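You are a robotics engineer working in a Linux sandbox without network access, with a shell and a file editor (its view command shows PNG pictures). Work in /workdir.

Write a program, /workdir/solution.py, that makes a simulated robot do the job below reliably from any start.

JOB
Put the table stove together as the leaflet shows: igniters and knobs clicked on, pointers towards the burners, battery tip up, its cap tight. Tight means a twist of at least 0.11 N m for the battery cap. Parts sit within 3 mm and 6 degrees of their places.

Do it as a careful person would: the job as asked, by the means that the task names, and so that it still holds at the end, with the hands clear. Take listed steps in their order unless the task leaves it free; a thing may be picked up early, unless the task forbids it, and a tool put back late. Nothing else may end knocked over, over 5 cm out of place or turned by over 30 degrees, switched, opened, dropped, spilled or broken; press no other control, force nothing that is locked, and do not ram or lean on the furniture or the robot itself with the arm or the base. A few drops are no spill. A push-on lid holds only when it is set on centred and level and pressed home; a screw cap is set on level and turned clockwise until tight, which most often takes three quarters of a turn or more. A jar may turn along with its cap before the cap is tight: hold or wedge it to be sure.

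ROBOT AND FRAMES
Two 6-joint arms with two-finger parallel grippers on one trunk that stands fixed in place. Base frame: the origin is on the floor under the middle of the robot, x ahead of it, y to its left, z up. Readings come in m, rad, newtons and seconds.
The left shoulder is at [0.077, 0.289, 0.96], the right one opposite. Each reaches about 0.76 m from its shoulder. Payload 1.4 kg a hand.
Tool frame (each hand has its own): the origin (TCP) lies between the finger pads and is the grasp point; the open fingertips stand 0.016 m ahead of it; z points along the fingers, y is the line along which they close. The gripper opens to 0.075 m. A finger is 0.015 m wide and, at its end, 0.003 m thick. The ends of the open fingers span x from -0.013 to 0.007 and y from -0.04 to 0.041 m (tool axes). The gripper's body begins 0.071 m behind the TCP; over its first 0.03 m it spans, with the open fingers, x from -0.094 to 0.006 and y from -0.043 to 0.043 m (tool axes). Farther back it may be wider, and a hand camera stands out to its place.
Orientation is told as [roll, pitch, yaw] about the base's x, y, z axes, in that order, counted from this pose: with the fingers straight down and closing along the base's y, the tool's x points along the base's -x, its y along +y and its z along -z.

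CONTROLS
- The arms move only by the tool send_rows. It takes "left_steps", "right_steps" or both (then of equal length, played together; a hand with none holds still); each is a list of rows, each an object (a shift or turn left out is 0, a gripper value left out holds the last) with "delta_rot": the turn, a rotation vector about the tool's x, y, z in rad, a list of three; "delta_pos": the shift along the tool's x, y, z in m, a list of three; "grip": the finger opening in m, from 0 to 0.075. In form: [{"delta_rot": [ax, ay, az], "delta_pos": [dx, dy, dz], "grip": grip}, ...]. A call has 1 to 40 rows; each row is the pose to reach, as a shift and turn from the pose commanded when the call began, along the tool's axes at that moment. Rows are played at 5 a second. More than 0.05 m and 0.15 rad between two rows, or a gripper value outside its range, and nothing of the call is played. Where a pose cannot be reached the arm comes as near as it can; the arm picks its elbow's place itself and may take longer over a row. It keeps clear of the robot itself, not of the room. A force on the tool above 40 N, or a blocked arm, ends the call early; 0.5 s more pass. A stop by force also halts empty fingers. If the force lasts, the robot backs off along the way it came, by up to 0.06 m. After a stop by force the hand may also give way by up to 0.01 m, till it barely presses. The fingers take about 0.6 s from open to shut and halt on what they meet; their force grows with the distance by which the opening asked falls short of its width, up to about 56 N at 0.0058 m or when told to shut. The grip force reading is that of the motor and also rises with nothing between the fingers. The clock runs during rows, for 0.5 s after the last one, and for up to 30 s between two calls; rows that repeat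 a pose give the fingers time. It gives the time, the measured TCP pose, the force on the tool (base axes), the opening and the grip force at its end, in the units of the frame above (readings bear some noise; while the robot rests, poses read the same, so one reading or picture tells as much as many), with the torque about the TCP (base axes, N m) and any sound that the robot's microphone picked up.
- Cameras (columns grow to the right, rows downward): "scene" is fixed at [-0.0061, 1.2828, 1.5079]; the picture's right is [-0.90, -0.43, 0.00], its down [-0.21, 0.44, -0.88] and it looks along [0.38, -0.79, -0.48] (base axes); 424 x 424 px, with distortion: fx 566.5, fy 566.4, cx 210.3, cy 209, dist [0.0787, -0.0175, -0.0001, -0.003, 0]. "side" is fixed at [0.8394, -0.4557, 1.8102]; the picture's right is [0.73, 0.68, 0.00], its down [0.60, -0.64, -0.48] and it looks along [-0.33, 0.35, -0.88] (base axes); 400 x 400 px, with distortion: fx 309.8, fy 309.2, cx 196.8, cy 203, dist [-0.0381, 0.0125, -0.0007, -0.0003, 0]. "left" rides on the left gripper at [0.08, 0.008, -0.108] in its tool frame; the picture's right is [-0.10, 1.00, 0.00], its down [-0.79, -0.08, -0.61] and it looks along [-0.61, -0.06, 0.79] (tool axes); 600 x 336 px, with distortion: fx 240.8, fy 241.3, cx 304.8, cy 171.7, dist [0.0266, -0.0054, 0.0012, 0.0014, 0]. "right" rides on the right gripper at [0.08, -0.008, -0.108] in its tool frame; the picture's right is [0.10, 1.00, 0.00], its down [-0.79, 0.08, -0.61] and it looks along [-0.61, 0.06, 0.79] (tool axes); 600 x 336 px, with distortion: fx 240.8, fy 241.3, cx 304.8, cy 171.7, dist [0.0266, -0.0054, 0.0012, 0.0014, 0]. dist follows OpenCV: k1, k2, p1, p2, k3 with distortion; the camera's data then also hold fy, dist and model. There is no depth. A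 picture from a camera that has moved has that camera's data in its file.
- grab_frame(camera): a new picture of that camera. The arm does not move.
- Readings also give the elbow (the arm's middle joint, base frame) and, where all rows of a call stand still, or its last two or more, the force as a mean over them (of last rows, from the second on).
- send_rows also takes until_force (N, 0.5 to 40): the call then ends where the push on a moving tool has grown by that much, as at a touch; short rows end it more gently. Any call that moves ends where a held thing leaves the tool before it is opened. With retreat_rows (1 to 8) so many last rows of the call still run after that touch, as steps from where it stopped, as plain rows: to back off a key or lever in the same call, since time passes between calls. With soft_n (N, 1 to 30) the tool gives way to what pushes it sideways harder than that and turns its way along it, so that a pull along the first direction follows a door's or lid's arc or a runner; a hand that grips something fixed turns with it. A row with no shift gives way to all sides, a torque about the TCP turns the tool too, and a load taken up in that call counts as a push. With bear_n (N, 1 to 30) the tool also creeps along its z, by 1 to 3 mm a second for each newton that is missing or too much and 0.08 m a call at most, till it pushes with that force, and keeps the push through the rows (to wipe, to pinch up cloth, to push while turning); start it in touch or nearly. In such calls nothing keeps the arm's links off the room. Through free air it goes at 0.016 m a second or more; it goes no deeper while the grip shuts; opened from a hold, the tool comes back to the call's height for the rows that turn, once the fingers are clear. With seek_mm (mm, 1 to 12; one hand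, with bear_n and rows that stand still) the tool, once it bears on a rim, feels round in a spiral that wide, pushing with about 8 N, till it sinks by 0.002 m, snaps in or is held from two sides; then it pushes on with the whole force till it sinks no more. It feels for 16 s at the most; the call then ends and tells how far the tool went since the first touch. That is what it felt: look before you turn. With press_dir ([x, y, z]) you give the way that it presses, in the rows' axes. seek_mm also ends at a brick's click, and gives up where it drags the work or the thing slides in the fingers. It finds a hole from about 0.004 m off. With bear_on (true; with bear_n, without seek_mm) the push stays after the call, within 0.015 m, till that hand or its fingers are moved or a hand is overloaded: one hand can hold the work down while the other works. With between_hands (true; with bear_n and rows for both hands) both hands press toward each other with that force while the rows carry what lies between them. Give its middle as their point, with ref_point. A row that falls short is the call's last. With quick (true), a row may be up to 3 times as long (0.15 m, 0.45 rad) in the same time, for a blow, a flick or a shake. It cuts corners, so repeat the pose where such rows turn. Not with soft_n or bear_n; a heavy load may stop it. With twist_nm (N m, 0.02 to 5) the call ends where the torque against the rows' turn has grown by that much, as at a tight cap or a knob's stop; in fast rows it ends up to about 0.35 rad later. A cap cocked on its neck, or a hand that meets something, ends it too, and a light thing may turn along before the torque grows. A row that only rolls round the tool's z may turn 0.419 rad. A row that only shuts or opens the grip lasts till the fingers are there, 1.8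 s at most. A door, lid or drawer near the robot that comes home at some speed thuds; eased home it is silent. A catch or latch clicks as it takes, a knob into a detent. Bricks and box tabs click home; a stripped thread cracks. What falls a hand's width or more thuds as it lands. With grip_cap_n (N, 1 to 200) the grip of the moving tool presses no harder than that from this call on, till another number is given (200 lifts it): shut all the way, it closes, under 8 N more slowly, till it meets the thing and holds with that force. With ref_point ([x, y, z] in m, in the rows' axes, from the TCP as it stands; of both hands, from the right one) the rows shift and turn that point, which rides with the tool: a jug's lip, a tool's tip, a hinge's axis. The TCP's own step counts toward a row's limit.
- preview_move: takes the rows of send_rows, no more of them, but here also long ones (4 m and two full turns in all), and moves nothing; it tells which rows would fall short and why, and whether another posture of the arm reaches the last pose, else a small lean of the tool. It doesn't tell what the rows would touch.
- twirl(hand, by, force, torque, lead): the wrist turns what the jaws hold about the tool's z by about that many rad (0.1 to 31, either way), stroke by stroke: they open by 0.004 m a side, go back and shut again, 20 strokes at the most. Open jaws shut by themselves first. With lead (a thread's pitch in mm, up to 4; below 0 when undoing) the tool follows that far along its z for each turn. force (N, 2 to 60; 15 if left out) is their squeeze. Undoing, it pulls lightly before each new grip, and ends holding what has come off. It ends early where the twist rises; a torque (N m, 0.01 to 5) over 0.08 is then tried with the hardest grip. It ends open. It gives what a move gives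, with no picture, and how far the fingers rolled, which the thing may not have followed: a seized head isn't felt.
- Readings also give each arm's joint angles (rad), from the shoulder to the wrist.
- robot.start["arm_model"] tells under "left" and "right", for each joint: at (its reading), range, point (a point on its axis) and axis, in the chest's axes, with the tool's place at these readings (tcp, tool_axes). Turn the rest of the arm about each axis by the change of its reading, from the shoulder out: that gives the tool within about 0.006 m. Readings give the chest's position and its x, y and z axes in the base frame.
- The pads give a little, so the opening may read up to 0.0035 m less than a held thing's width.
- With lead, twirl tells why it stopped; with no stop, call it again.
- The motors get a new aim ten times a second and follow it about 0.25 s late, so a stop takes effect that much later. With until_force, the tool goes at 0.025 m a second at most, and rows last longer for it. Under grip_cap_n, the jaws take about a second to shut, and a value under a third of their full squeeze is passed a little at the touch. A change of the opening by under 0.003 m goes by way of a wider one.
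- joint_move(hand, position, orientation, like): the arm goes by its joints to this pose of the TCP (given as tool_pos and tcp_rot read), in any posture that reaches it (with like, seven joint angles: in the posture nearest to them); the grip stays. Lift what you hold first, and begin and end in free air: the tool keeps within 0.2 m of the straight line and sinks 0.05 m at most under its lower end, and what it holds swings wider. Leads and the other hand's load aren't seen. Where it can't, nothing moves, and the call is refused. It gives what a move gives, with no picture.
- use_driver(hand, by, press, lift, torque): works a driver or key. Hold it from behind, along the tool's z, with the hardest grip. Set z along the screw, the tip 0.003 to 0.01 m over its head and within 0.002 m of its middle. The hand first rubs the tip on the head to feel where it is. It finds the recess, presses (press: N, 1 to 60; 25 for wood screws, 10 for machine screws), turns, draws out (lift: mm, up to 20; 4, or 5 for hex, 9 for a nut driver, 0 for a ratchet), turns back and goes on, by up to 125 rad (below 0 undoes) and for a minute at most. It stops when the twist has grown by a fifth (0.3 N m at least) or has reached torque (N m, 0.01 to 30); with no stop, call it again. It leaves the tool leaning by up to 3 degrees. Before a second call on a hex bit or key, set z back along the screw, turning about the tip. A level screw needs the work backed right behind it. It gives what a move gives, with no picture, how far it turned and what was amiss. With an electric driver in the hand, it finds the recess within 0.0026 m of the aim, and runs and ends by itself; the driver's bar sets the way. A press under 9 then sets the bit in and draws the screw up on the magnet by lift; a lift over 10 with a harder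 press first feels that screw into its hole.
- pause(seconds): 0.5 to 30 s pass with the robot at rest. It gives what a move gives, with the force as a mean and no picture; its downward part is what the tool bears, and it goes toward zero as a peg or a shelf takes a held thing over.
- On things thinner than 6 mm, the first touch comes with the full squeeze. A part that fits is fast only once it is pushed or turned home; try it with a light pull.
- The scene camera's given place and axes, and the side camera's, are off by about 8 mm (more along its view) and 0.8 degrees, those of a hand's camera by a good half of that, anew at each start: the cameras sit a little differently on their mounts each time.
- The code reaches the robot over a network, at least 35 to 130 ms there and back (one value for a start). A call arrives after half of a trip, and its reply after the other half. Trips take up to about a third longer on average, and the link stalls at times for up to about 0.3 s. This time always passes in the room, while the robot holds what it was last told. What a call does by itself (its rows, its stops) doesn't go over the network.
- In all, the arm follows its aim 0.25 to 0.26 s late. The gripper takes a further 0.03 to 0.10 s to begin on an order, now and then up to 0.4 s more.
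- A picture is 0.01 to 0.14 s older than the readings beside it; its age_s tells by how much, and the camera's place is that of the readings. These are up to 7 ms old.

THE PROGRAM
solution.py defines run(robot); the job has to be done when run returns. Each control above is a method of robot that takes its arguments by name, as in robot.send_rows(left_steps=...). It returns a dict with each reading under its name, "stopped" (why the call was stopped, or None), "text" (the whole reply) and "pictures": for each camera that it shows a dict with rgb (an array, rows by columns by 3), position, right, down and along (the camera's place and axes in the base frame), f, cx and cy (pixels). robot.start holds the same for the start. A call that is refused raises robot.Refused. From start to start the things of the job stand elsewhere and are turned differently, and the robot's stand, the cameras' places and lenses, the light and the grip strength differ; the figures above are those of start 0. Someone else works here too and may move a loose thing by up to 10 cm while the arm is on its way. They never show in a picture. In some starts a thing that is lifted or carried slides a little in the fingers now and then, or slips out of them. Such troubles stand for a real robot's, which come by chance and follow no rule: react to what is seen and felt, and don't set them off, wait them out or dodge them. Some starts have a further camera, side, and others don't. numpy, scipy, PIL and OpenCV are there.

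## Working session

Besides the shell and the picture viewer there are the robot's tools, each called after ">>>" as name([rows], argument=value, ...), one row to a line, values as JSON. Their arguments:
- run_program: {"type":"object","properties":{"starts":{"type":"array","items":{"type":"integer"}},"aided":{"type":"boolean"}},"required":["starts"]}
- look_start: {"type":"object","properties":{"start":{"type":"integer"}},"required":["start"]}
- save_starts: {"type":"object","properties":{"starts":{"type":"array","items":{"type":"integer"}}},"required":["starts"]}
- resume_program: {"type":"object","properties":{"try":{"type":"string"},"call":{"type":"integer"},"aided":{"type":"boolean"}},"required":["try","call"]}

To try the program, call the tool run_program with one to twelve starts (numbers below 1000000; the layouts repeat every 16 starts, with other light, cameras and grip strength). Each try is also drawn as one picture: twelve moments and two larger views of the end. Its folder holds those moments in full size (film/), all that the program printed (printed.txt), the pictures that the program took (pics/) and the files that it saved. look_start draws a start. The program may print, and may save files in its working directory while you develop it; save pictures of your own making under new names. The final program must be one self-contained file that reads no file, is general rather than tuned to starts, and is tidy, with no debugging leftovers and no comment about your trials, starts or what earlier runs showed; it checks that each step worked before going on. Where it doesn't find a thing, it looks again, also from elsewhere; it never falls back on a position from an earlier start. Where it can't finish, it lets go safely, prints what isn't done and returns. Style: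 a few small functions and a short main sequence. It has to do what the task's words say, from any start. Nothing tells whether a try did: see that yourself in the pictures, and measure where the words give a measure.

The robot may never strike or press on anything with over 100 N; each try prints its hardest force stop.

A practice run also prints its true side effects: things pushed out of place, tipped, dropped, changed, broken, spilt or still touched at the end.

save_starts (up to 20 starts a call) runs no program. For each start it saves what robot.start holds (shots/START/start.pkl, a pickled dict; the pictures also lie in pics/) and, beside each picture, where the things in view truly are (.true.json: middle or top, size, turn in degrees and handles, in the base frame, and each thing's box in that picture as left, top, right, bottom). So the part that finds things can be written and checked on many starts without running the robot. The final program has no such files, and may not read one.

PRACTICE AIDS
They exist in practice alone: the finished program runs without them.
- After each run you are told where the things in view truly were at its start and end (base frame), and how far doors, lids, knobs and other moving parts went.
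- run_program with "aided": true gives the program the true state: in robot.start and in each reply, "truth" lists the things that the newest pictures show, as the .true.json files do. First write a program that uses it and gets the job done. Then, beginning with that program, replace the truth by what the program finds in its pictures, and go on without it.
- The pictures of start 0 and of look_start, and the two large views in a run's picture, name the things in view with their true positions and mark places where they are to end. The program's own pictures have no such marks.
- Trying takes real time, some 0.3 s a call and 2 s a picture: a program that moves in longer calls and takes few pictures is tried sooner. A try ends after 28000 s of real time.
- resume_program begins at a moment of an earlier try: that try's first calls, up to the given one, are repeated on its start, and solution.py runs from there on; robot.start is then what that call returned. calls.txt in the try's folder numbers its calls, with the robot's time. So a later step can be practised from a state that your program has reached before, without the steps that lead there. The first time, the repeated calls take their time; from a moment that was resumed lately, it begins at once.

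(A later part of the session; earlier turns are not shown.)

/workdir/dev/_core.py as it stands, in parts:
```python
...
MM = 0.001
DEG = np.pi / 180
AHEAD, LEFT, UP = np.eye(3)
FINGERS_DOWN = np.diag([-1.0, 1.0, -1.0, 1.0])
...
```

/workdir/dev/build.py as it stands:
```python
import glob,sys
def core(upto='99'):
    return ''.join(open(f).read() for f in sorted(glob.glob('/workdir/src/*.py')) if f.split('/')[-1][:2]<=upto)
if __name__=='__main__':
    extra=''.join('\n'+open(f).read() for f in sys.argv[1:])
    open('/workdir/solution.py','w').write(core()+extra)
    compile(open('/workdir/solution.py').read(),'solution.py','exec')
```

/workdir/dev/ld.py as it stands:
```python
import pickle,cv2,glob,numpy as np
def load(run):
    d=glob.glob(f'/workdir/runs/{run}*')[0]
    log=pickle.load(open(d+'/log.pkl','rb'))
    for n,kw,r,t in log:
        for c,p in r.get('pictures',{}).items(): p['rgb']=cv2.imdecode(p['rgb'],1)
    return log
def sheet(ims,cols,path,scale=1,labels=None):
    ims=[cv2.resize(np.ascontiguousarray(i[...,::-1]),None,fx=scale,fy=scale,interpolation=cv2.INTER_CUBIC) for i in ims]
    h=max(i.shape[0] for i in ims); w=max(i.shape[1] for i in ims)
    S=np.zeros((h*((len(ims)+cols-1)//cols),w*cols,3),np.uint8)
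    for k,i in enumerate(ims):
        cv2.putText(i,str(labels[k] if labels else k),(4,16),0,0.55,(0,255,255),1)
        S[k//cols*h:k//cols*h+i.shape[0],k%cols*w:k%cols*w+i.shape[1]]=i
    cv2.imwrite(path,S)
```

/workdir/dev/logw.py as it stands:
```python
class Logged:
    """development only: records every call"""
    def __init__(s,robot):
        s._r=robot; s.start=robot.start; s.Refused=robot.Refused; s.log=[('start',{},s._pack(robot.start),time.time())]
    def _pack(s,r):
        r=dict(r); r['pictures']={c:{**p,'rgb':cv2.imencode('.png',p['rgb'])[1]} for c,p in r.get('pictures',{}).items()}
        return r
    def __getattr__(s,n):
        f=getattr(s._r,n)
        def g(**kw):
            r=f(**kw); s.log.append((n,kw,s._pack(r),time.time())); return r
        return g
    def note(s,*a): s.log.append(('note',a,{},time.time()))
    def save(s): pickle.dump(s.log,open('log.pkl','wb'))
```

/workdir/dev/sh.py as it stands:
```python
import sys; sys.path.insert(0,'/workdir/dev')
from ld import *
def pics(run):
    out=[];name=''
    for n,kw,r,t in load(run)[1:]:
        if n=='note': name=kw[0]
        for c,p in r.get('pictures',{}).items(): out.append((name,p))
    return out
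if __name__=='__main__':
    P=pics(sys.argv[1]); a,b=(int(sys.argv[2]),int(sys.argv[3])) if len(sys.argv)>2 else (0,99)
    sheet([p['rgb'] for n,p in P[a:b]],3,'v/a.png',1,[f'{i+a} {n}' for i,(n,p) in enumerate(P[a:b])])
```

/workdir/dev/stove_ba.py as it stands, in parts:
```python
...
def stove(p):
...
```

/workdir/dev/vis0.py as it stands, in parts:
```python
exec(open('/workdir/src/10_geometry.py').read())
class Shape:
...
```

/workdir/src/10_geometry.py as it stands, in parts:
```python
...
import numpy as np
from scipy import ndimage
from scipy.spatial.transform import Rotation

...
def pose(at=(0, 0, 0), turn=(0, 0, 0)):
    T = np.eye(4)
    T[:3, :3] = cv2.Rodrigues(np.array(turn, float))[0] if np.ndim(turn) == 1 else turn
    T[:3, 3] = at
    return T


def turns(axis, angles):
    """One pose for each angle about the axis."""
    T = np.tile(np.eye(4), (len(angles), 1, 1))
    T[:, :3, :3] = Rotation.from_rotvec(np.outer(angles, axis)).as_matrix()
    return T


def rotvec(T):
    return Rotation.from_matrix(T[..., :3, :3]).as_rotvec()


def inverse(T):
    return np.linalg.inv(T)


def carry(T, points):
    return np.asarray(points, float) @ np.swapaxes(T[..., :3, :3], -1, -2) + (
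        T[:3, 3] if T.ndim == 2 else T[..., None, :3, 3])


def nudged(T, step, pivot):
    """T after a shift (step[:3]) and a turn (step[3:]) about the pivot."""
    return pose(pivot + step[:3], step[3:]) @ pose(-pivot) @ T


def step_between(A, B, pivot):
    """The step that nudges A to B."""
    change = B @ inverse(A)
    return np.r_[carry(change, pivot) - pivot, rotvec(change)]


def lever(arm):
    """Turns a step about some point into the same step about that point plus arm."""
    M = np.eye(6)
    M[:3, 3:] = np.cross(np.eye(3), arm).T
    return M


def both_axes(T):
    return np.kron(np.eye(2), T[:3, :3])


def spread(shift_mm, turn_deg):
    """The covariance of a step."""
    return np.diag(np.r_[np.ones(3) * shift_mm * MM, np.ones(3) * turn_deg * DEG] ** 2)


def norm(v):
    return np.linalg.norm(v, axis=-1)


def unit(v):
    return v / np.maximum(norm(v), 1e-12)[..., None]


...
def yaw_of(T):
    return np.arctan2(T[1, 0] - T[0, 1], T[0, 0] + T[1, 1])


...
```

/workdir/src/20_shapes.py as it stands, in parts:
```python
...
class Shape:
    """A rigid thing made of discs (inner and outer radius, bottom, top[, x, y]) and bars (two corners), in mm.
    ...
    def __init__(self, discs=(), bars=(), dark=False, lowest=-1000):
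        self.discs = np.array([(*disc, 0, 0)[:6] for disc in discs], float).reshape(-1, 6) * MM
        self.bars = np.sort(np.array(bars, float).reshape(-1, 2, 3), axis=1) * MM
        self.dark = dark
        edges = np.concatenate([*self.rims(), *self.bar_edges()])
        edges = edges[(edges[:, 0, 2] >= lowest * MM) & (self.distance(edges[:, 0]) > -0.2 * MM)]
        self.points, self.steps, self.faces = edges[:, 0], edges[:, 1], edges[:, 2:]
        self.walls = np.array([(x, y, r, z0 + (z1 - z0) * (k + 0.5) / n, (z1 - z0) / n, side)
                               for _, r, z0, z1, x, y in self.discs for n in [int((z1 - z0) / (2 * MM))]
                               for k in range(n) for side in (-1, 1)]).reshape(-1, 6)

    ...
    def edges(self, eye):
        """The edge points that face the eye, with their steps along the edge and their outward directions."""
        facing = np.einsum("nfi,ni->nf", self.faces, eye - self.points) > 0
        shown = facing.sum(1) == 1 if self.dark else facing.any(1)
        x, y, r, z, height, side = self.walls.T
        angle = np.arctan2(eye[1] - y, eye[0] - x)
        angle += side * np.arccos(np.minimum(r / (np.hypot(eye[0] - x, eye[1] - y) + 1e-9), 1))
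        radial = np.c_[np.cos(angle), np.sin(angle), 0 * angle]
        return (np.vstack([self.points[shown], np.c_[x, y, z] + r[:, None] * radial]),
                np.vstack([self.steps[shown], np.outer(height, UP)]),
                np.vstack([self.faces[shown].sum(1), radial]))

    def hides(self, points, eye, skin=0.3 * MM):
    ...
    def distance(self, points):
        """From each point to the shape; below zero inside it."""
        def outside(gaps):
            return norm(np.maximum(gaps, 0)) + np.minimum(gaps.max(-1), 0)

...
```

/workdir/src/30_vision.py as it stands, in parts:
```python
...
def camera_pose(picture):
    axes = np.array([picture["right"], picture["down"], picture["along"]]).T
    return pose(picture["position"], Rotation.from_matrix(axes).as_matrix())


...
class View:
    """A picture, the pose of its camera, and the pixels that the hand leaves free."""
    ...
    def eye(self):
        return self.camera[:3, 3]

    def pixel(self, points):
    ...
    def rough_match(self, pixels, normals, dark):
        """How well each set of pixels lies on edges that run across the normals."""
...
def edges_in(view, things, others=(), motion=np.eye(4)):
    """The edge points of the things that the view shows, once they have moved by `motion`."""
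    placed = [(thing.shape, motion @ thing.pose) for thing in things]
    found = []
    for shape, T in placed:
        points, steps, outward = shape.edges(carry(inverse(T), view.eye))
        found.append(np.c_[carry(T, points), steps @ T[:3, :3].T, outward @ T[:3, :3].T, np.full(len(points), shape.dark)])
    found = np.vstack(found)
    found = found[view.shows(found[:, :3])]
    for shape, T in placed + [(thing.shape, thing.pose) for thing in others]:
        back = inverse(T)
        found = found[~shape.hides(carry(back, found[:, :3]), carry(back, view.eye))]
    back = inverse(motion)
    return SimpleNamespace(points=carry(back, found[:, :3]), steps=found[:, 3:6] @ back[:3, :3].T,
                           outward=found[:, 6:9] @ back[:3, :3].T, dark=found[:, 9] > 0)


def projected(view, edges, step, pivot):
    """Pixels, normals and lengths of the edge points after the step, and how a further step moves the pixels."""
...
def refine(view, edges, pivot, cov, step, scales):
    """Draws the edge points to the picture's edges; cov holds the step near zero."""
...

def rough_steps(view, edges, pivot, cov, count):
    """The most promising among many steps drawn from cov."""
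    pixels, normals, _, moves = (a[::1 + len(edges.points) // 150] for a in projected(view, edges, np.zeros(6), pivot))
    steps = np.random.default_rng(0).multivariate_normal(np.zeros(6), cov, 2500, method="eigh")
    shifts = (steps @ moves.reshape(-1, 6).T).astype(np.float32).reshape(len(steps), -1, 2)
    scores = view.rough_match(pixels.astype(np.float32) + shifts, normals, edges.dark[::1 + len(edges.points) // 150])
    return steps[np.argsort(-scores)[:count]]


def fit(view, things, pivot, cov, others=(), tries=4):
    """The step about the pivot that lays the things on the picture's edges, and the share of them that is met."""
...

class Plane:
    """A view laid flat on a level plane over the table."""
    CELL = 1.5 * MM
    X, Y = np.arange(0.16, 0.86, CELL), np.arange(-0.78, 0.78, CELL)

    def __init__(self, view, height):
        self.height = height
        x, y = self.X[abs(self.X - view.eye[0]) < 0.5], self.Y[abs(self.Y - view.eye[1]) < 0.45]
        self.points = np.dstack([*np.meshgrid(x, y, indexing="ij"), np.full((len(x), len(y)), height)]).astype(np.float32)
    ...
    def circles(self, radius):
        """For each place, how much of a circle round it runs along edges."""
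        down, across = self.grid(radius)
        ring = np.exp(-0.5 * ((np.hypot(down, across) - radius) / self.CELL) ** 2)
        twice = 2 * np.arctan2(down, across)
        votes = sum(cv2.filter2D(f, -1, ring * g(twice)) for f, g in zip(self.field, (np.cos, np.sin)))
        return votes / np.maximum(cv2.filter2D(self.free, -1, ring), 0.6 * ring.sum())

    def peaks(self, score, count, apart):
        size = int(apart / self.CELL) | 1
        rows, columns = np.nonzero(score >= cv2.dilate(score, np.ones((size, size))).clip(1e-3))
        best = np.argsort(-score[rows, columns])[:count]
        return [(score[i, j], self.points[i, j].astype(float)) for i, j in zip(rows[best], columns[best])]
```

View /workdir/v/a.png

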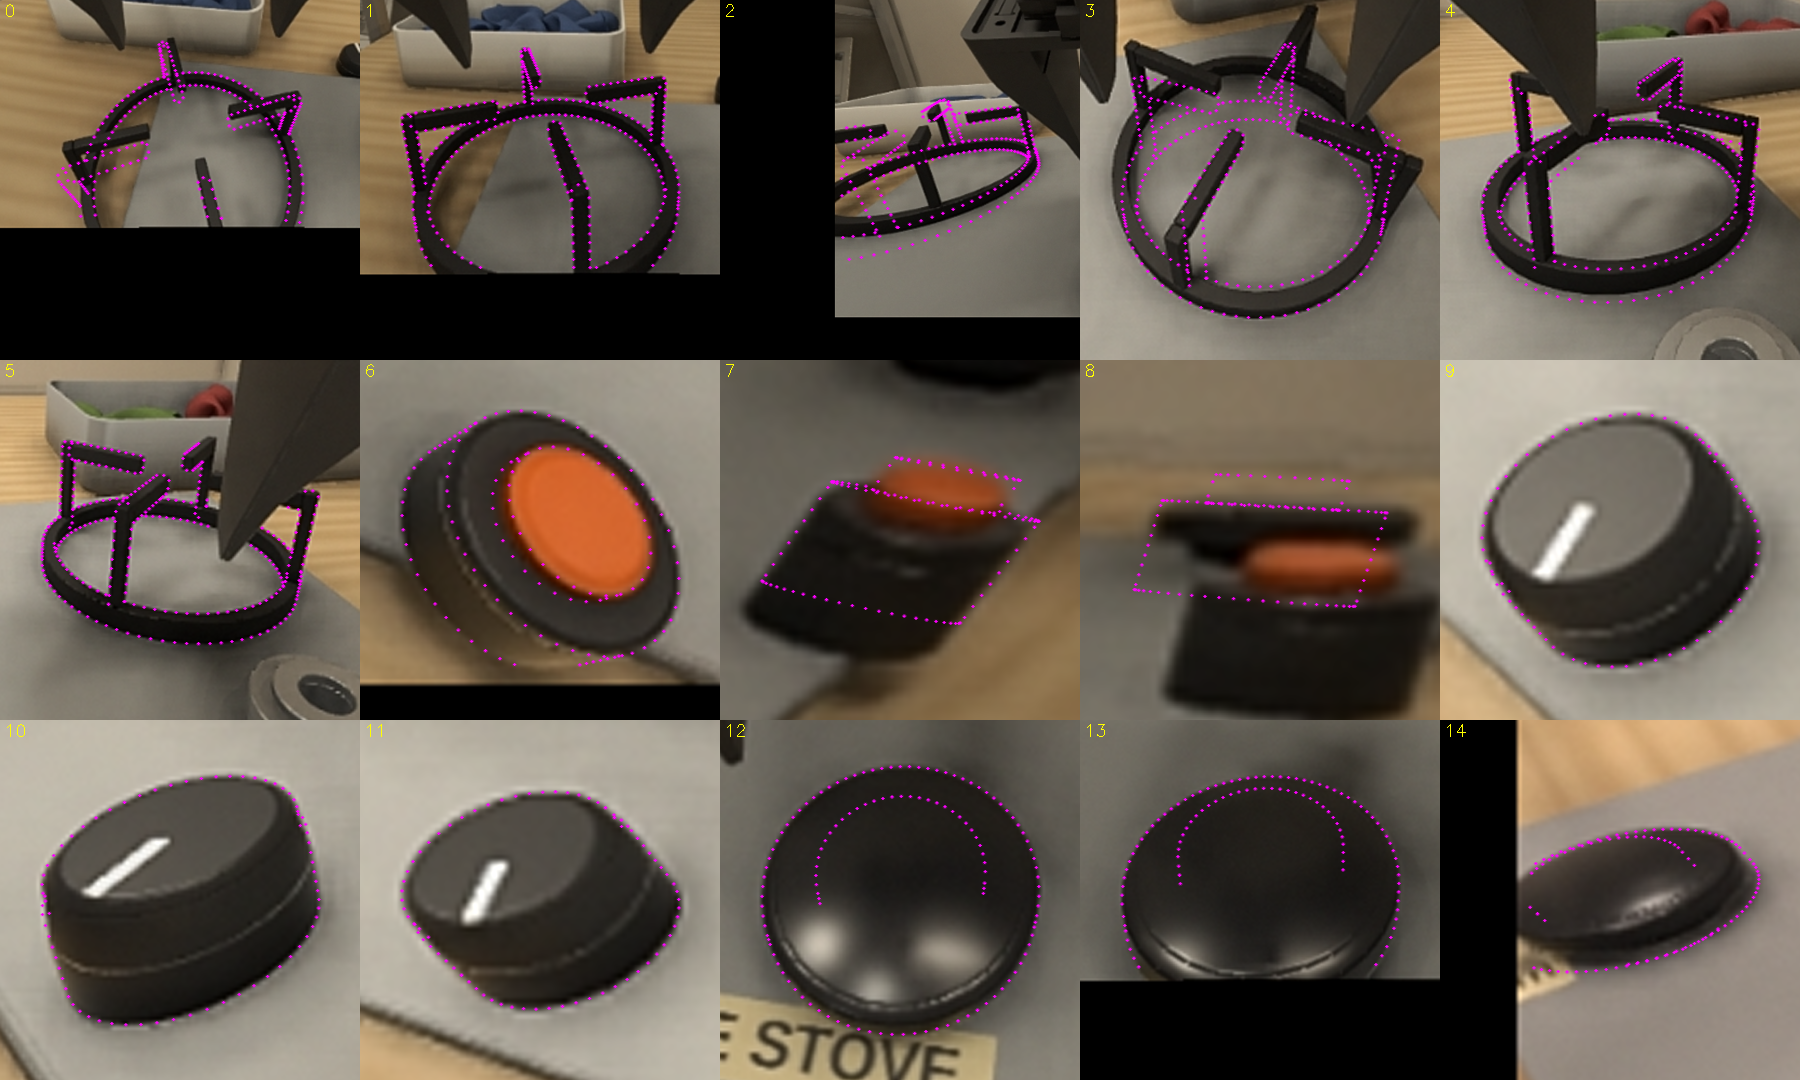

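```bash
cd /workdir; python - <<'E'
s=open('src/30_vision.py').read()
s=s.replace('''        points, steps, outward = shape.edges(carry(inverse(T), view.eye))
        found.append(np.c_[carry(T, points), steps @ T[:3, :3].T, outward @ T[:3, :3].T, np.full(len(points), shape.dark)])
''','''        points, steps, outward = shape.edges(carry(inverse(T), view.eye))
        found.append(np.c_[carry(T, points), steps @ T[:3, :3].T, outward @ T[:3, :3].T, np.full(len(points), shape.dark)])
''')
open('src/30_vision.py','w').write(s)
s=open('src/20_shapes.py').read()
s=s.replace('''        return (np.vstack([self.points[shown], np.c_[x, y, z] + r[:, None] * radial]),
                np.vstack([self.steps[shown], np.outer(height, UP)]),
                np.vstack([self.faces[shown].sum(1), radial]))
''','''        edges = np.stack([np.vstack([self.points[shown], np.c_[x, y, z] + r[:, None] * radial]),
                          np.vstack([self.steps[shown], np.outer(height, UP)]),
                          np.vstack([self.faces[shown].sum(1), radial])])
        return edges[:, ~self.hides(2 * edges[0] - eye, eye)] if self.dark else edges
''')
open('src/20_shapes.py','w').write(s)
E
cat > src/40_hand.py <<'E'
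# ---------------------------------------------------------------- the hand

OPEN = 0.075
# Cuts through a finger, in mm: z, x of its front and of its back, its thickness in front, its set-back behind.
FINGER = np.array([(15.3, 6.1, -4.9, 2.9, 0), (8, 5.7, -11.8, 4.45, 0), (0, 5.3, -19, 6.2, 0.1),
                   (-8, 4.9, -27, 7.85, 0.8), (-18, 4.3, -36.5, 12.3, 1.5), (-30, 3.7, -48, 18.05, 1.5),
                   (-42, 3, -59.5, 23.8, 1.5), (-49, 2.6, -66, 26.55, 1.5)]) * MM


def finger_corners(gap):
    """By finger and cut, the corners front outside, back inside, front inside and back outside."""
    z, front, back, thick, set_back = FINGER.T
    corners = np.stack([np.c_[front, thick, z], np.c_[back, set_back, z],
                        np.c_[front, 0 * z, z], np.c_[back, set_back + 3 * MM, z]], 1) + gap / 2 * LEFT
    return np.stack([corners, corners * [1, -1, 1]])


def lattice(*spans):
    return np.stack(np.meshgrid(*(np.linspace(*span) for span in spans)), -1).reshape(-1, 3) * MM


def hand_points(gap):
    """Points all over the hand in the tool frame, and the room that each of them wants."""
    corners = finger_corners(gap)
    corners = np.concatenate([corners, (corners[:, 1:] + corners[:, :-1]) / 2], 1)
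    fingers = np.concatenate([corners, (corners[:, :, :2] + corners[:, :, 1::-1]) / 2], 2).reshape(-1, 3)
    body = lattice((-94, 6, 6), (-48, 48, 5), (-105, -68, 2))
    camera = lattice((64, 96, 3), (-22, 22, 4), (-124, -94, 2))
    wrist = lattice((-75, -10, 2), (-35, 35, 2), (-200, -140, 2))
    points = np.vstack([fingers, body, camera, wrist])
    return points, np.clip(0.07 * (0.012 - points[:, 2]), 0, 0.005)


class FingerOutline:
    """The outline of the open fingers as their camera sees it."""
    dark = True

    def __init__(self, gap):
        rows = []
        for finger, side in zip(finger_corners(gap), (1, -1)):
            for line, outward in ((finger[:, 0], side * LEFT), (finger[:5, 1], -side * LEFT)):
                rows += [(a + (b - a) * t, (b - a) / 6, outward) for a, b in zip(line, line[1:]) for t in np.arange(0.5, 6) / 6]
        self.rows = np.swapaxes(rows, 0, 1)

    def edges(self, eye):
        return self.rows

    def hides(self, points, eye):
        return np.zeros(len(points), bool)


def mask_hand(view, tool, gap):
    corners, half = finger_corners(gap), max(gap / 2 + 0.027, 0.056) / MM
    pieces = [finger[i:i + 2].reshape(-1, 3) for finger in corners for i in range(len(FINGER) - 1)]
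    hand = np.zeros_like(view.free)
    for piece in [*pieces, lattice((-60, 4, 2), (-half, half, 2), (-85, -48.5, 2))]:
        cv2.fillConvexPoly(hand, cv2.convexHull(np.round(view.pixel(carry(tool, piece))).astype(np.int32)), 1)
    view.free[cv2.dilate(hand, cv2.getStructuringElement(cv2.MORPH_ELLIPSE, (7, 7))) > 0] = 0


def true_mount(picture, mount, gap):
    """The camera's pose in the tool frame as the fingers' outline tells it, and how well that outline was met."""
    fingers = SimpleNamespace(shape=FingerOutline(gap), pose=np.eye(4))
    found = fit(View(picture, mount), [fingers], mount[:3, 3], spread(5, 0.4), tries=12)
    return inverse(nudged(np.eye(4), found.step, mount[:3, 3])) @ mount, found.support


E
cat > src/50_arm.py <<'E'
# ---------------------------------------------------------------- the arms

class Trouble(Exception):
    """A step did not work out."""


class Chain:
    """An arm's kinematics: a turret, three parallel joints and a two-joint wrist."""
    USED = [0, 1, 3, 4, 5, 6]

    def __init__(self, start, side):
        model, chest = start["arm_model"][side], pose(start["chest position"], np.array(start["chest axes"]).T)
        self.limits, self.zero = np.array(model["range"])[self.USED], np.array(model["at"])[self.USED]
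        self.points = carry(chest, model["point"])[self.USED]
        self.axes = unit(np.array(model["axis"])[self.USED] @ chest[:3, :3].T)
        self.tip = chest @ pose(model["tcp"], Rotation.from_matrix(np.array(model["tool_axes"]).T).as_matrix())
        straight = np.array([0, 0, 0, 0, np.pi / 2, 0])
        self.tip, self.points, self.axes = self.frames(straight)
        self.zero, self.foot = straight, self.points[0]
        point, axis = self.points[5], self.axes[5]
        self.wrist = point + axis * ((self.points[4] - point) @ axis)

    def frames(self, q):
        """The tool's pose, and a point and the direction of each joint's axis."""
        T, points, axes = np.eye(4), [], []
        for point, axis, angle in zip(self.points, self.axes, q - self.zero):
            points.append(carry(T, point))
            axes.append(T[:3, :3] @ axis)
            T = T @ pose(point, axis * angle) @ pose(-point)
        return T @ self.tip, np.array(points), np.array(axes)

    def tool(self, q):
        return self.frames(q)[0]

    def joints(self, tools):
        """The joint angles for a stack of tool poses, elbow up."""
        def flat(v):
            return v[..., 2] + 1j * v[..., 0]

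        moved = tools @ inverse(self.tip)
        wrist = (moved[:, :3] @ np.r_[self.wrist, 1]) - self.foot
        heading = np.arctan2(wrist[:, 1], wrist[:, 0])
        turned = (turns(UP, -heading) @ moved)[:, :3, :3]
        roll_axis = turned @ self.axes[5]
        swing = np.arcsin(np.clip(roll_axis @ np.cross(LEFT * 0 + self.axes[4], self.axes[5]), -1, 1))
        pitch = np.angle(flat(roll_axis) / flat(self.axes[5]) * -1j) + np.pi / 2
        upper, fore, last = np.diff(flat(np.vstack([self.points[1:4], self.wrist])))
        span = wrist[:, 2] + 1j * norm(wrist[:, :2]) - flat(self.points[1] - self.foot) - last * np.exp(1j * pitch)
        bend = np.arccos(np.clip((abs(span) ** 2 - abs(upper) ** 2 - abs(fore) ** 2) / (2 * abs(upper * fore)), -1, 1))
        elbow = bend - np.angle(fore / upper)
        shoulder = np.angle(span / (upper + fore * np.exp(1j * elbow)))
        rest = (turns(self.axes[4], -swing) @ turns(LEFT, -pitch))[:, :3, :3] @ turned
        return np.c_[heading * self.axes[0, 2], shoulder, elbow, pitch - shoulder - elbow,
                     swing + np.pi / 2, rotvec(rest) @ self.axes[5]]

    def room(self, q):
        """How far the joint nearest to a limit is from it."""
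        return np.minimum(q - self.limits[:, 0], self.limits[:, 1] - q).min(-1)


class Arm:
    """One arm. Its joints stick and trail their aim; `error` is what separates its readings from its true pose."""

    def __init__(self, robot, side, error):
        self.robot, self.side, self.error = robot, side, error
        self.chain = Chain(robot.start, side)
        self.lag = np.array([6, 24, 20, 17, 15, 16]) * 0.001 * np.array([[-1], [1]])
        self.take_in(robot.start)
        self.aim = self.reading
        self.given_mount = self.mount = inverse(self.reading) @ camera_pose(robot.start["pictures"][side])

    def take_in(self, reply):
        turn = Rotation.from_euler("xyz", reply[self.side + "_tcp_rot"]).as_matrix()
        self.locate(pose(reply[self.side + "_tool_pos"], turn) @ FINGERS_DOWN)
        self.gap, self.force = reply[self.side + "_finger_gap"], np.array(reply[self.side + "_ft_force"])

    def locate(self, reading):
        self.reading, self.q = reading, self.chain.joints(reading[None])[0]

    def corrections(self):
        joints, foot, fixed, passing = self.error.reshape(4, 6)
        return joints, nudged(np.eye(4), foot, self.chain.foot), pose(*(fixed + passing).reshape(2, 3))

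    def tool_at(self, q):
        joints, foot, wrist = self.corrections()
        return foot @ self.chain.tool(q + joints) @ wrist

    def joints_for(self, tools):
        joints, foot, wrist = self.corrections()
        q = self.chain.joints((inverse(foot) @ tools @ inverse(wrist)).reshape(-1, 4, 4)) - joints
        return q.reshape(*tools.shape[:-2], 6)

    @property
    def tool(self):
        return self.tool_at(self.q)

    def jacobian(self, q, pivot):
        _, points, axes = self.chain.frames(q)
        return np.c_[np.cross(axes, pivot - points), axes].T

    def sensitivity(self, pivot):
        """The hand's step about the pivot for a change of each entry of `error`."""
        tool = self.tool
        at_wrist = lever(pivot - tool[:3, 3]) @ both_axes(tool)
        return np.hstack([self.jacobian(self.q + self.error[:6], pivot), lever(pivot - self.chain.foot), at_wrist, at_wrist])

    def send(self, aims, grip=None, **options):
        """Plays the aims, with further rows where two of them lie too far apart, until a call is stopped."""
        poses = [self.aim]
        for aim in aims:
            last = poses[-1]
            step = step_between(last, aim, last[:3, 3])
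            count = int(max(norm(step[:3]) / 0.048, norm(step[3:]) / 0.146)) + 1
            poses += [nudged(last, step * (k + 1) / count, last[:3, 3]) for k in range(count)]
        for first in range(1, len(poses), 40):
            shifts = inverse(self.aim) @ poses[first:first + 40]
            rows = [{"delta_pos": T[:3, 3].tolist(), "delta_rot": rotvec(T).tolist(),
                     **({} if grip is None else {"grip": float(np.clip(grip, 0, OPEN))})} for T in shifts]
            reply = self.robot.send_rows(**{self.side + "_steps": rows}, **options)
            self.take_in(reply)
            self.aim = self.reading if reply["stopped"] else self.aim @ shifts[-1]
            if reply["stopped"]:
                break
        return reply

    def ahead(self, motion):
        """How far each joint's aim has to run ahead for it to make this motion."""
        return np.where(motion > 0, self.lag[1], self.lag[0]) * np.clip(abs(motion) / 0.002, 0, 1)

    def aim_for(self, q):
        return self.chain.tool(np.clip(q, self.chain.limits[:, 0] + 0.005, self.chain.limits[:, 1] - 0.005))

    def follow(self, path, grip=None, stride=0.04, rest=1, **options):
        """Moves through the joint angles of the path."""
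        aims, last = [], self.q
        for q in path:
            step = step_between(self.chain.tool(last), self.chain.tool(q), self.chain.tool(last)[:3, 3])
            count = int(max(norm(step[:3]) / stride, norm(step[3:]) / 0.135, abs(q - last).max() / 0.2)) + 1
            aims += [self.aim_for(last + (q - last) * (k + 1) / count + self.ahead(q - last)) for k in range(count)]
            last = q
        return self.send(aims + aims[-1:] * rest, grip, **options)

    def settle(self, goal, within, tries=4):
        """Edges up to the tool pose, learning how far the joints trail, and leaves them without strain."""
        q = self.joints_for(goal)
        for _ in range(tries):
            miss = step_between(self.tool, goal, goal[:3, 3])
            if norm(miss[:3]) < within and norm(miss[3:]) < 10 * within:
                break
            motion = q - self.q
            self.send([self.aim_for(q + self.ahead(motion))] * 3 + [self.aim_for(q)])
            for way, moved in enumerate((motion < -0.002, motion > 0.002)):
                self.lag[way, moved] += 0.6 * np.clip(q - self.q, -0.008, 0.008)[moved]

    def look(self):
        picture = self.robot.grab_frame(camera=self.side)["pictures"][self.side]
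        self.locate(camera_pose(picture) @ inverse(self.given_mount))
        return picture

    def view(self, picture):
        view = View(picture, self.tool @ self.mount)
        mask_hand(view, self.tool, self.gap)
        return view


E
cat > dev/t1.py <<'E'
from dv import *
from sh import pics
for s in (0,3):
    st=pickle.load(open(f'shots/{s}/start.pkl','rb')); rb=SimpleNamespace(start=st)
    for side in ('left','right'):
        a=Arm(rb,side,np.zeros(24)); c=a.chain; rng=np.random.default_rng(0)
        Q=np.array([0,0.5,1.2,0.5,1.57,0])+rng.uniform(-1,1,(300,6))*[1.5,0.8,0.8,1,0.9,2]
        T=np.array([c.tool(q) for q in Q]); E=abs(c.joints(T)-Q).max(1); print(np.percentile(E,[50,90,97,100])*1e3, (a.q-np.array(st['arm_model'][side]['at'])[c.USED])*1e3)
print(c.points,c.axes,c.wrist,carry(inverse(c.tip),c.wrist))
out=[];ims=[]
for s in range(16):
    st=pickle.load(open(f'shots/{s}/start.pkl','rb')); rb=SimpleNamespace(start=st)
    for side in ('left','right'):
        a=Arm(rb,side,np.zeros(24)); t=time.time(); m,q=true_mount(st['pictures'][side],a.mount,a.gap); out.append(np.r_[step_between(a.mount,m,a.mount[:3,3])/np.r_[[MM]*3,[DEG]*3],q,time.time()-t]); a.mount=m
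        if s<2: v=a.view(st['pictures'][side]); ims.append((v.rgb*(0.6+0.4*v.free[...,None])+(1-v.free[...,None])*[60,0,0]).astype(np.uint8))
out=np.array(out); print(out.mean(0),out.std(0),np.sort(out[:,6])); sheet(ims,2,'v/a.png')
E
python dev/t1.py
```

```text
[   0.1     0.15    0.29 3141.83] [ 0.3   1.1  -1.47  0.54  0.41 -0.1 ]
[   0.15    0.17    0.29 3141.91] [ 0.06  0.43 -0.47 -0.3   0.25 -0.34]
[   0.55    0.64    0.79 3157.43] [ 0.1   0.03  0.8  -0.78  0.25  0.4 ]
[   0.43    0.47    0.74 3141.35] [ 0.47 -0.24  0.59 -0.52  0.77 -0.53]
[[ 0.06 -0.3   0.92]
 [ 0.08 -0.3   0.96]
 [ 0.08 -0.3   1.22]
 [ 0.02 -0.3   1.47]
 [-0.02 -0.3   1.54]
 [ 0.02 -0.3   1.58]] [[ 0.  0.  1.]
 [-0.  1.  0.]
 [-0.  1. -0.]
 [-0.  1.  0.]
 [ 1.  0.  0.]
 [ 0.  0.  1.]] [ 0.02 -0.3   1.54] [-0.04 -0.   -0.17]
[ 0.02 -0.22  0.86 -0.06  0.27  0.01  0.94  0.08] [3.87 3.43 4.6  0.37 0.25 0.16 0.02 0.  ] [0.89 0.89 0.89 0.91 0.91 0.91 0.92 0.92 0.92 0.93 0.93 0.93 0.93 0.93 0.94 0.94 0.94 0.95 0.95 0.95 0.95 0.95 0.95 0.95 0.96 0.96 0.96 0.96 0.96 0.96 0.97 0.97]
```

View /workdir/v/a.png

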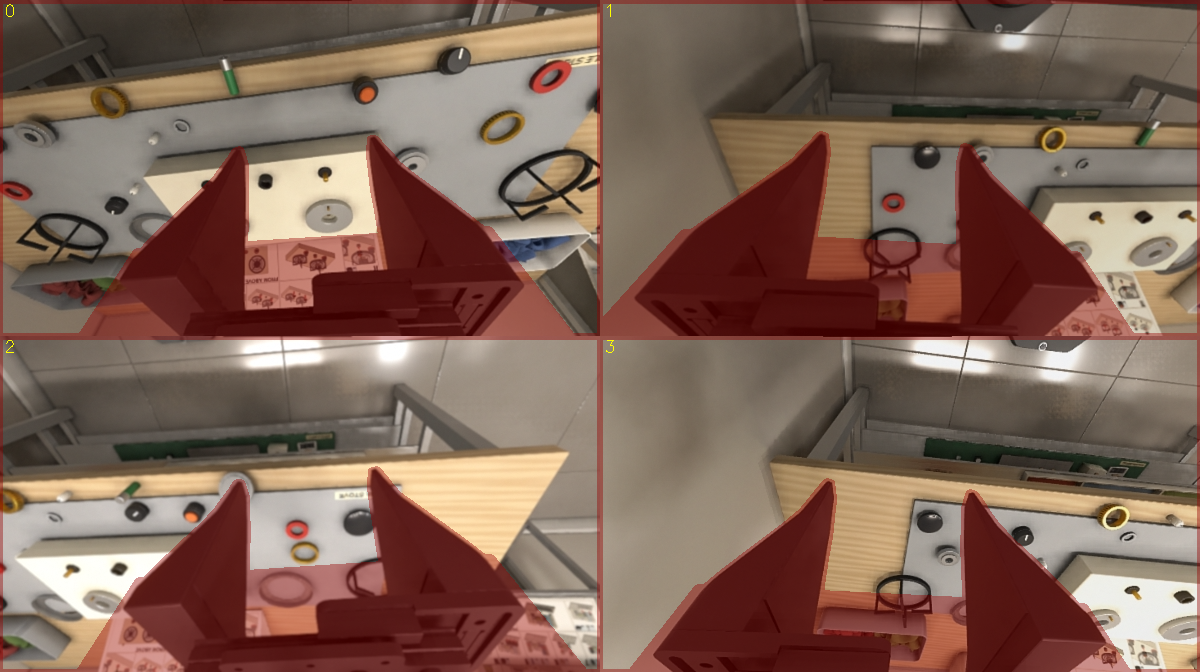

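```bash
cd /workdir; python - <<'E'
import re
s=open('src/40_hand.py').read()
s=s.replace("lattice((-60, 4, 2), (-half, half, 2), (-85, -48.5, 2))","lattice((-3, 4, 2), (-half, half, 2), (-85, -48.5, 2))")
open('src/40_hand.py','w').write(s)
s=open('src/50_arm.py').read()
s=s.replace("np.cross(LEFT * 0 + self.axes[4], self.axes[5])","np.cross(self.axes[4], self.axes[5])")
s=s.replace('''        self.wrist = point + axis * ((self.points[4] - point) @ axis)
''','''        self.wrist = point + axis * ((self.points[4] - point) @ axis)
        self.links = np.diff(self.flat(np.vstack([self.points[1:4], self.wrist])))
        self.limits[2, 0] = 0.2 - np.angle(self.links[1] / self.links[0])

    @staticmethod
    def flat(v):
        return v[..., 2] + 1j * v[..., 0]
''')
s=s.replace('''        def flat(v):
            return v[..., 2] + 1j * v[..., 0]

        moved = tools @ inverse(self.tip)
''','''        flat, (upper, fore, last), moved = self.flat, self.links, tools @ inverse(self.tip)
''')
s=s.replace('''        upper, fore, last = np.diff(flat(np.vstack([self.points[1:4], self.wrist])))
''','')
s=s.replace('''    """One arm. Its joints stick and trail their aim; `error` is what separates its readings from its true pose."""

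    def __init__(self, robot, side, error):
        self.robot, self.side, self.error = robot, side, error
        self.chain = Chain(robot.start, side)
''','''    """One arm. Its joints stick and trail their aim by `lag`.

    `error` separates its readings from its true pose: joint offsets, a step at the foot, a step at the hand,
    and joint offsets that pass as the arm moves. Pictures of the stove keep it up to date.
    """
    PASSING = np.diag([1.5, 2, 2, 4, 4, 4]) ** 2 * 1e-6

    def __init__(self, robot, side):
        self.robot, self.side, self.chain = robot, side, Chain(robot.start, side)
        self.error = np.zeros(24)
        self.cov = block_diag(np.eye(6) * (2 * DEG) ** 2, spread([20, 20, 8], [0.4, 0.4, 3]), spread(1, 0.4), self.PASSING)
''')
s=s.replace('''        self.aim = self.reading
        self.given''','''        self.aim, self.looked_from = self.reading, self.q
        self.given''')
s=s.replace('''        return joints, nudged(np.eye(4), foot, self.chain.foot), pose(*(fixed + passing).reshape(2, 3))''','''        return joints + passing, nudged(np.eye(4), foot, self.chain.foot), pose(*hand.reshape(2, 3))''').replace("joints, foot, fixed, passing = self.error","joints, foot, hand, passing = self.error")
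a=s.index("    def jacobian"); b=s.index("    def send")
s=s[:a]+'''    def jacobian(self, pivot):
        joints, foot, _ = self.corrections()
        _, points, axes = self.chain.frames(self.q + joints)
        axes = axes @ foot[:3, :3].T
        return np.c_[np.cross(axes, pivot - carry(foot, points)), axes].T

    def sensitivity(self, pivot):
        """The hand's step about the pivot for a change of each entry of `error`."""
        tool, by_joints = self.tool, self.jacobian(pivot)
        return np.hstack([by_joints, lever(pivot - self.chain.foot), lever(pivot - tool[:3, 3]) @ both_axes(tool), by_joints])

    def doubt(self, pivot):
        H = self.sensitivity(pivot)
        return H @ self.cov @ H.T

    def correct(self, found, pivot):
        """Takes in that something fixed appeared moved by found.step."""
        seen_from, prior = inverse(nudged(np.eye(4), found.step, pivot)) @ self.tool, self.doubt(pivot)
        gain = self.cov @ self.sensitivity(pivot).T @ np.linalg.inv(prior)
        for _ in range(3):
            self.error += gain @ step_between(self.tool, seen_from, pivot)
        self.cov -= gain @ (prior - found.cov) @ gain.T
        self.cov = (self.cov + self.cov.T) / 2

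'''+s[b:]
s=s.replace('''        self.locate(camera_pose(picture) @ inverse(self.given_mount))
        return picture
''','''        self.locate(camera_pose(picture) @ inverse(self.given_mount))
        kept = 0.85 * np.exp(-2 * norm(self.q - self.looked_from))
        fade = np.r_[np.ones(18), np.full(6, kept)]
        self.error, self.cov, self.looked_from = self.error * fade, self.cov * np.outer(fade, fade), self.q
        self.cov[18:, 18:] += (1 - kept ** 2) * self.PASSING
        return picture
''')
open('src/50_arm.py','w').write(s)
s=open('src/10_geometry.py').read()
s=s.replace("from scipy import ndimage\n","from scipy.linalg import block_diag\n")
open('src/10_geometry.py','w').write(s)
s=open('src/30_vision.py').read()
a=s.index("def rough_steps"); b=s.index("class Plane")
s=s[:a]+'''def rough_steps(view, edges, pivot, start, cov, count):
    """The most promising among many steps drawn from cov round the start."""
    some = slice(None, None, 1 + len(edges.points) // 150)
    pixels, normals, _, moves = (a[some] for a in projected(view, edges, start, pivot))
    steps = np.random.default_rng(0).multivariate_normal(np.zeros(6), cov, 2500, method="eigh")
    shifts = (steps @ moves.reshape(-1, 6).T).astype(np.float32).reshape(len(steps), -1, 2)
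    scores = view.rough_match(pixels.astype(np.float32) + shifts, normals, edges.dark[some])
    return start + steps[np.argsort(-scores)[:count]]


def fit(view, things, pivot, cov, others=(), tries=4, start=np.zeros(6), search=None):
    """The step about the pivot that lays the things on the picture's edges, and the share of them that is met."""
    nothing = SimpleNamespace(step=np.zeros(6), cov=cov, support=0.0, length=0.0, surprise=0.0)
    edges = edges_in(view, things, others, nudged(np.eye(4), start, pivot))
    if len(edges.points) < 12:
        return nothing
    starts = [start, *(rough_steps(view, edges, pivot, start, cov if search is None else search, tries) if tries else ())]
    best = max((refine(view, edges, pivot, cov, step, (2.5, 1.5, 1.0)) for step in starts),
               key=lambda found: found.support - 0.004 * found.surprise ** 2)
    edges = edges_in(view, things, others, nudged(np.eye(4), best.step, pivot))
    return refine(view, edges, pivot, cov, best.step, (1.5, 1.0, 0.7, 0.5)) if len(edges.points) >= 12 else nothing


'''+s[b:]
open('src/30_vision.py','w').write(s)
s=open('src/20_shapes.py').read()
s=s.replace('''        edges = edges[(edges[:, 0, 2]''','''        self.radius, (self.bottom, self.top) = norm(edges[:, 0, :2]).max(), np.percentile(edges[:, 0, 2], (0, 100))
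        edges = edges[(edges[:, 0, 2]''')
open('src/20_shapes.py','w').write(s)
E
cat > src/25_things.py <<'E'
# The stove's frame: the middle of its top plate, x from the knobs to the burners, the large burner at +y.
TABLE_Z, MAT_Z, PLATE_Z = 0.74, 0.75, 0.806
SEAT_X, KNOB_X, SIDE_Y, SEAT_TOP = 31.4, -77.3, 95.9, 11.4
STOVE = Shape(
    [disc for y, r, pin in ((SIDE_Y, 44.25, 37), (-SIDE_Y, 37.25, 30)) for disc in (
        (14.5, r, 0, SEAT_TOP, SEAT_X, y), (0, 2.1, SEAT_TOP, 20, SEAT_X - pin, y),
        (0, 11.6, 0, 2, KNOB_X, y), (0, 4, 2, 19.3, KNOB_X, y))] + [(8, 11.3, 0, 13.2, KNOB_X, 0)],
    [((-109.8, -190, -56), (109.8, 190, 0))], lowest=-1)


E
cat > src/60_scene.py <<'E'
# ---------------------------------------------------------------- moving about the table

def tool_facing(heading, pitch):
    """Tool poses at the origin whose fingers lean by the pitch from straight down towards the heading."""
    heading, pitch = (a.ravel() for a in np.meshgrid(heading, pitch))
    return turns(UP, heading) @ turns(LEFT, -pitch) @ FINGERS_DOWN


def lifted(tools, by):
    return pose(UP * by) @ tools


def clearance(tools, gap, things, load=None):
    """For each tool pose, how far the hand and its load keep from the table and the things, up to 30 mm."""
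    points, room = hand_points(gap)
    if load is not None:
        carried = carry(load.in_hand, load.shape.points[::3])
        points, room = np.vstack([points, carried]), np.r_[room, np.zeros(len(carried))]
    points = carry(tools.reshape(-1, 4, 4), points)
    low = points[..., 2] < PLATE_Z + 0.1
    spots = points[low]
    gaps = np.minimum(spots[:, 2] - TABLE_Z, 0.035)
    for thing in things:
        local = carry(inverse(thing.pose), spots)
        near = (local[:, 0] ** 2 + local[:, 1] ** 2 < (thing.shape.radius + 0.03) ** 2) & (local[:, 2] < thing.shape.top + 0.03)
        gaps[near] = np.minimum(gaps[near], thing.shape.distance(local[near]))
    everywhere = np.full(low.shape, 0.035)
    everywhere[low] = gaps
    return (everywhere - room).min(-1).clip(None, 0.03).reshape(tools.shape[:-2])


def raised(arm, q, height):
    """Joint angles that hold the tool at the height or above, as nearly over its place at q as the arm can."""
    tool = arm.tool_at(q)
    inward = unit((arm.chain.foot - tool[:3, 3]) * [1, 1, 0])
    options = [nudged(lifted(tool, max(height - tool[2, 3], 0)), np.r_[inward * pull, np.cross(UP, inward) * -lean], tool[:3, 3])
               for lean in (0, 0.15, 0.3, 0.5) for pull in (0, 0.01, -0.01, 0.02, -0.02, 0.04, -0.04, 0.06, 0.09)]
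    joints = arm.joints_for(np.array(options))
    return next((q for q in joints if arm.chain.room(q) > 0.02), q)


def route(arm, goal, things, load=None, margin=0.02):
    """The lowest path to the goal's joint angles that keeps clear of everything."""
    def slack(path):
        legs = [np.linspace(a, b, int(norm(b - a) / 0.04) + 2) for a, b in zip([arm.q, *path], path)]
        tools = np.array([arm.tool_at(q) for q in np.vstack(legs)])
        gaps = clearance(tools, arm.gap, things, load)
        ends = [gaps[i] - 0.001 + 0.25 * norm(tools[:, :3, 3] - tools[i, :3, 3]) for i in (0, -1)]
        return (gaps - np.minimum(np.minimum(*ends), margin)).min()

    level, tried = max(arm.tool[2, 3], arm.tool_at(goal)[2, 3]), []
    for lift in (None, 0, 0.02, 0.04, 0.07, 0.1, 0.14, 0.18):
        path = [goal] if lift is None else [raised(arm, arm.q, level + lift), raised(arm, goal, level + lift), goal]
        tried.append((slack(path), path))
        if tried[-1][0] >= 0:
            break
    return max(tried, key=lambda entry: entry[0])[1]


def vantage(arm, target, distance, things, heading=0, pitch=-20, lowest=0):
    """Joint angles from which the camera shows the target in the free part of its picture.

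    The heading, counted from the arm's own, and the pitch are wishes, in degrees.
    """
    headings, pitches = np.arange(-90, 91, 15), np.arange(-25, 46, 5)
    away = target - arm.chain.foot
    tools = tool_facing(np.arctan2(away[1], away[0]) + headings * DEG, pitches * DEG)
    tools[:, :3, 3] = target - tools[:, :3, :3] @ (arm.mount[:3, 3] + distance * np.array([-0.36, 0, 0.93]))
    joints = arm.joints_for(tools)
    cost = (abs(pitches - pitch)[:, None] + 0.25 * abs(headings - heading)).ravel().astype(float)
    usable = (arm.chain.room(joints) > 0.08) & (tools[:, 2, 3] > lowest)
    usable[usable] = clearance(tools[usable], arm.gap, things) > 0.02
    return joints[np.argmin(np.where(usable, cost, np.inf))] if usable.any() else None


def stove_guesses(view):
    """Poses of the stove that put its two burner seats on circles in the picture."""
    plane = Plane(view, PLATE_Z + SEAT_TOP * MM)
    large, small = (plane.peaks(plane.circles(r * MM), 6, 0.04) for r in STOVE.discs[[0, 4], 1] / MM)
    pairs = sorted(((s + t, a, b) for s, a in large for t, b in small if abs(norm(a - b) - 2 * SIDE_Y * MM) < 0.025),
                   key=lambda pair: -pair[0])
    return [pose((a + b) / 2, UP * np.arctan2(b[0] - a[0], a[1] - b[1])) @ pose(np.array([-SEAT_X, 0, -SEAT_TOP]) * MM)
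            for _, a, b in pairs[:3]]


def stove_sighting(view, others=()):
    """The stove's pose as it appears in the view, or None."""
    for guess in stove_guesses(view):
        found = fit(view, [SimpleNamespace(shape=STOVE, pose=guess)], guess[:3, 3], spread([5, 5, 8], [2.5, 2.5, 1.5]), others, 10)
        if found.support > 0.55:
            return nudged(guess, found.step, guess[:3, 3])
    return None


E
cat > dev/run_survey.py <<'E'
import pickle,os,time
def run(robot):
    robot=Logged(robot)
    try: survey_run(robot)
    finally: robot.save()
def survey_run(robot):
    arms=[Arm(robot,s) for s in ('left','right')]; stove=None; things=[SimpleNamespace(shape=Shape(bars=[((100,-900,700),(900,900,840))]),pose=np.eye(4))]
    def park(a):
        sg=1 if a.side=='left' else -1
        T=pose([0.24,sg*0.48,0.99])@tool_facing([sg*0.78],[0])[0]; a.follow(route(a,a.joints_for(T),things),OPEN)
    def look(a,tag):
        nonlocal stove
        pic=a.look(); view=a.view(pic); info=None
        if stove is None or a.fresh:
            T=stove_sighting(view)
            if T is not None:
                if stove is None: stove=SimpleNamespace(shape=STOVE,pose=pose([*T[:2,3],PLATE_Z],UP*yaw_of(T)))
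                piv=stove.pose[:3,3]; f=fit(view,[stove],piv,a.doubt(piv),tries=0,start=step_between(stove.pose,T,piv)); a.correct(f,piv); a.fresh=False; info=(f.support,f.length,f.surprise)
        else:
            piv=stove.pose[:3,3]; f=fit(view,[stove],piv,a.doubt(piv),tries=8); info=(f.support,f.length,f.surprise)
            if f.support>0.5 and f.length>500: a.correct(f,piv)
        robot.note('view',tag,a.side,a.tool@a.mount,a.tool,a.gap,info,None if stove is None else stove.pose,a.q,a.error.copy())
    for a in arms:
        a.mount,q=true_mount(robot.start['pictures'][a.side],a.mount,a.gap); a.fresh=True; robot.note('mount',a.side,a.mount,q)
    park(arms[1])
    for a,sg in zip(arms,(1,-1)):
        for tgt in ([0.52,0,PLATE_Z],[0.45,0,PLATE_Z],[0.58,0.05*sg,PLATE_Z]):
            a.follow(route(a,vantage(a,np.array(tgt),0.3,things,-sg*0,-15),things),OPEN); look(a,'find')
            if not a.fresh: break
        if a.fresh: print('no stove',a.side); return
        c=stove.pose[:3,3]
        for dy,d,h,p in ((0.03,0.24,0,0),(0.06,0.22,70,-15),(0.06,0.22,-70,-5),(0.02,0.27,0,30)):
            q=vantage(a,c+[-0.02,sg*dy,0],d,things,h,p)
            if q is not None: a.follow(route(a,q,things)); look(a,'cal')
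        for x,y in ((0.3,0.1),(0.47,0.14),(0.66,0.16),(0.66,0.44),(0.47,0.48),(0.3,0.46)):
            q=vantage(a,np.array([x,sg*y,MAT_Z]),0.33,things,-np.degrees(np.arctan2(sg*y-sg*0.3,x-0.06)),-20)
            if q is not None: a.follow(route(a,q,things)); look(a,'survey')
            else: print('no vantage',x,y)
        park(a)
    print('cpu',time.process_time())
E
python dev/build.py dev/logw.py dev/run_survey.py
cat > dev/fake.py <<'E'
from dv import *
class Fake:
    class Refused(Exception): pass
    def __init__(s,n):
        s.start=pickle.load(open(f'/workdir/shots/{n}/start.pkl','rb')); s.r=dict(s.start); s.T={}; s.M={}; s.t=0
        for side in ('left','right'):
            s.T[side]=pose(s.r[side+'_tool_pos'],Rotation.from_euler('xyz',s.r[side+'_tcp_rot']).as_matrix())@FINGERS_DOWN; s.M[side]=inverse(s.T[side])@camera_pose(s.r['pictures'][side])
    def send_rows(s,**kw):
        for side in s.T:
            rows=kw.get(side+'_steps')
            if rows:
                s.t+=0.2*len(rows)+0.6; T=s.T[side]=s.T[side]@pose(rows[-1]['delta_pos'],rows[-1]['delta_rot']); s.r[side+'_tool_pos']=T[:3,3]; s.r[side+'_tcp_rot']=Rotation.from_matrix((T@FINGERS_DOWN)[:3,:3]).as_euler('xyz')
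                print(side,len(rows),T[:3,3],np.degrees(s.r[side+'_tcp_rot']).round())
        return {**s.r,'stopped':None,'text':'','pictures':{}}
    def grab_frame(s,camera):
        C=s.T[camera]@s.M[camera]; return {'pictures':{camera:{**s.start['pictures'][camera],'position':C[:3,3],'right':C[:3,0],'down':C[:3,1],'along':C[:3,2]}}}
if __name__=='__main__':
    g={}; exec(open('/workdir/solution.py').read(),g); os.chdir('/tmp'); g['stove_sighting']=lambda v,o=():pose([0.5,0,0.806]); f=Fake(0); g['run'](f); print(f.t)
E
python dev/fake.py 2>&1 | tail -32
python - <<'E'
import sys; sys.path.insert(0,'/workdir/dev')
from dv import *
for s in range(16):
    st=pickle.load(open(f'shots/{s}/start.pkl','rb')); rb=SimpleNamespace(start=st); o=[]
    for side in ('left','right'):
        a=Arm(rb,side); a.mount,q=true_mount(st['pictures'][side],a.mount,a.gap); t=time.time(); T=stove_sighting(a.view(st['pictures'][side])); o.append(None if T is None else np.r_[T[:3,3],yaw_of(T)/DEG,time.time()-t].round(2))
    print(s,*o)
E
```

```text
right 8 [ 0.24 -0.48  0.98] [  1.   2. -46.]
left 7 [0.46 0.03 0.96] [  0. -16. -34.]
left 3 [0.45 0.05 0.91] [  1.  -6. -31.]
left 10 [0.47 0.05 0.9 ] [  2. -10.  32.]
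left 19 [0.48 0.08 0.91] [   0.  -11. -105.]
left 11 [0.4  0.06 0.93] [  0. -30. -32.]
left 13 [0.33 0.11 0.96] [ 2. 22. 38.]
left 9 [0.42 0.13 0.95] [ 1. -5. -7.]
left 5 [0.56 0.15 0.92] [  1. -20.   4.]
left 9 [0.55 0.43 0.93] [ -0. -21.  -2.]
left 5 [0.4  0.47 0.96] [ 0. -3. -6.]
left 8 [0.31 0.43 0.96] [ -1.  22. -43.]
left 14 [0.24 0.47 0.99] [-1. -0. 46.]
right 17 [ 0.46 -0.04  0.97] [ -1. -16.  34.]
right 3 [ 0.45 -0.04  0.91] [ 0. -6. 31.]
right 14 [ 0.47 -0.04  0.91] [ -4.  16. 120.]
right 26 [ 0.48 -0.06  0.91] [  3.   5. -62.]
right 15 [ 0.39 -0.08  0.92] [ -2. -34.  35.]
right 12 [ 0.32 -0.11  0.95] [  1.  19. -22.]
right 7 [ 0.43 -0.15  0.94] [-1. -3.  7.]
right 5 [ 0.57 -0.19  0.92] [ -0. -18.  13.]
right 8 [ 0.54 -0.46  0.93] [ -1. -23.   3.]
right 11 [ 0.47 -0.48  0.97] [-4. 16. 66.]
right 12 [ 0.3  -0.47  0.95] [-2. 12. -6.]
right 8 [ 0.23 -0.49  0.98] [  0.  -4. -46.]
cpu 2.750352917
66.80000000000001
0 None None
1 None None
2 [ 0.46 -0.04  0.81 -1.    0.25] [ 0.46 -0.01  0.8   0.24  0.25]
3 None [0.45 0.04 0.81 2.61 0.3 ]
4 [ 0.51 -0.08  0.81 -1.18  0.25] None
5 None None
6 None [0.45 0.04 0.8  1.47 0.27]
7 None None
8 [ 0.51  0.02  0.8  -1.25  0.24] None
9 None None
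10 [ 0.42 -0.11  0.8   3.49  0.33] [ 0.41 -0.11  0.81  4.44  0.22]
11 None None
12 None [ 0.48 -0.12  0.79 -8.41  0.24]
13 None None
14 None None
15 [ 0.46 -0.08  0.81 -0.44  0.23] [ 0.48 -0.06  0.81 -1.04  0.35]
```

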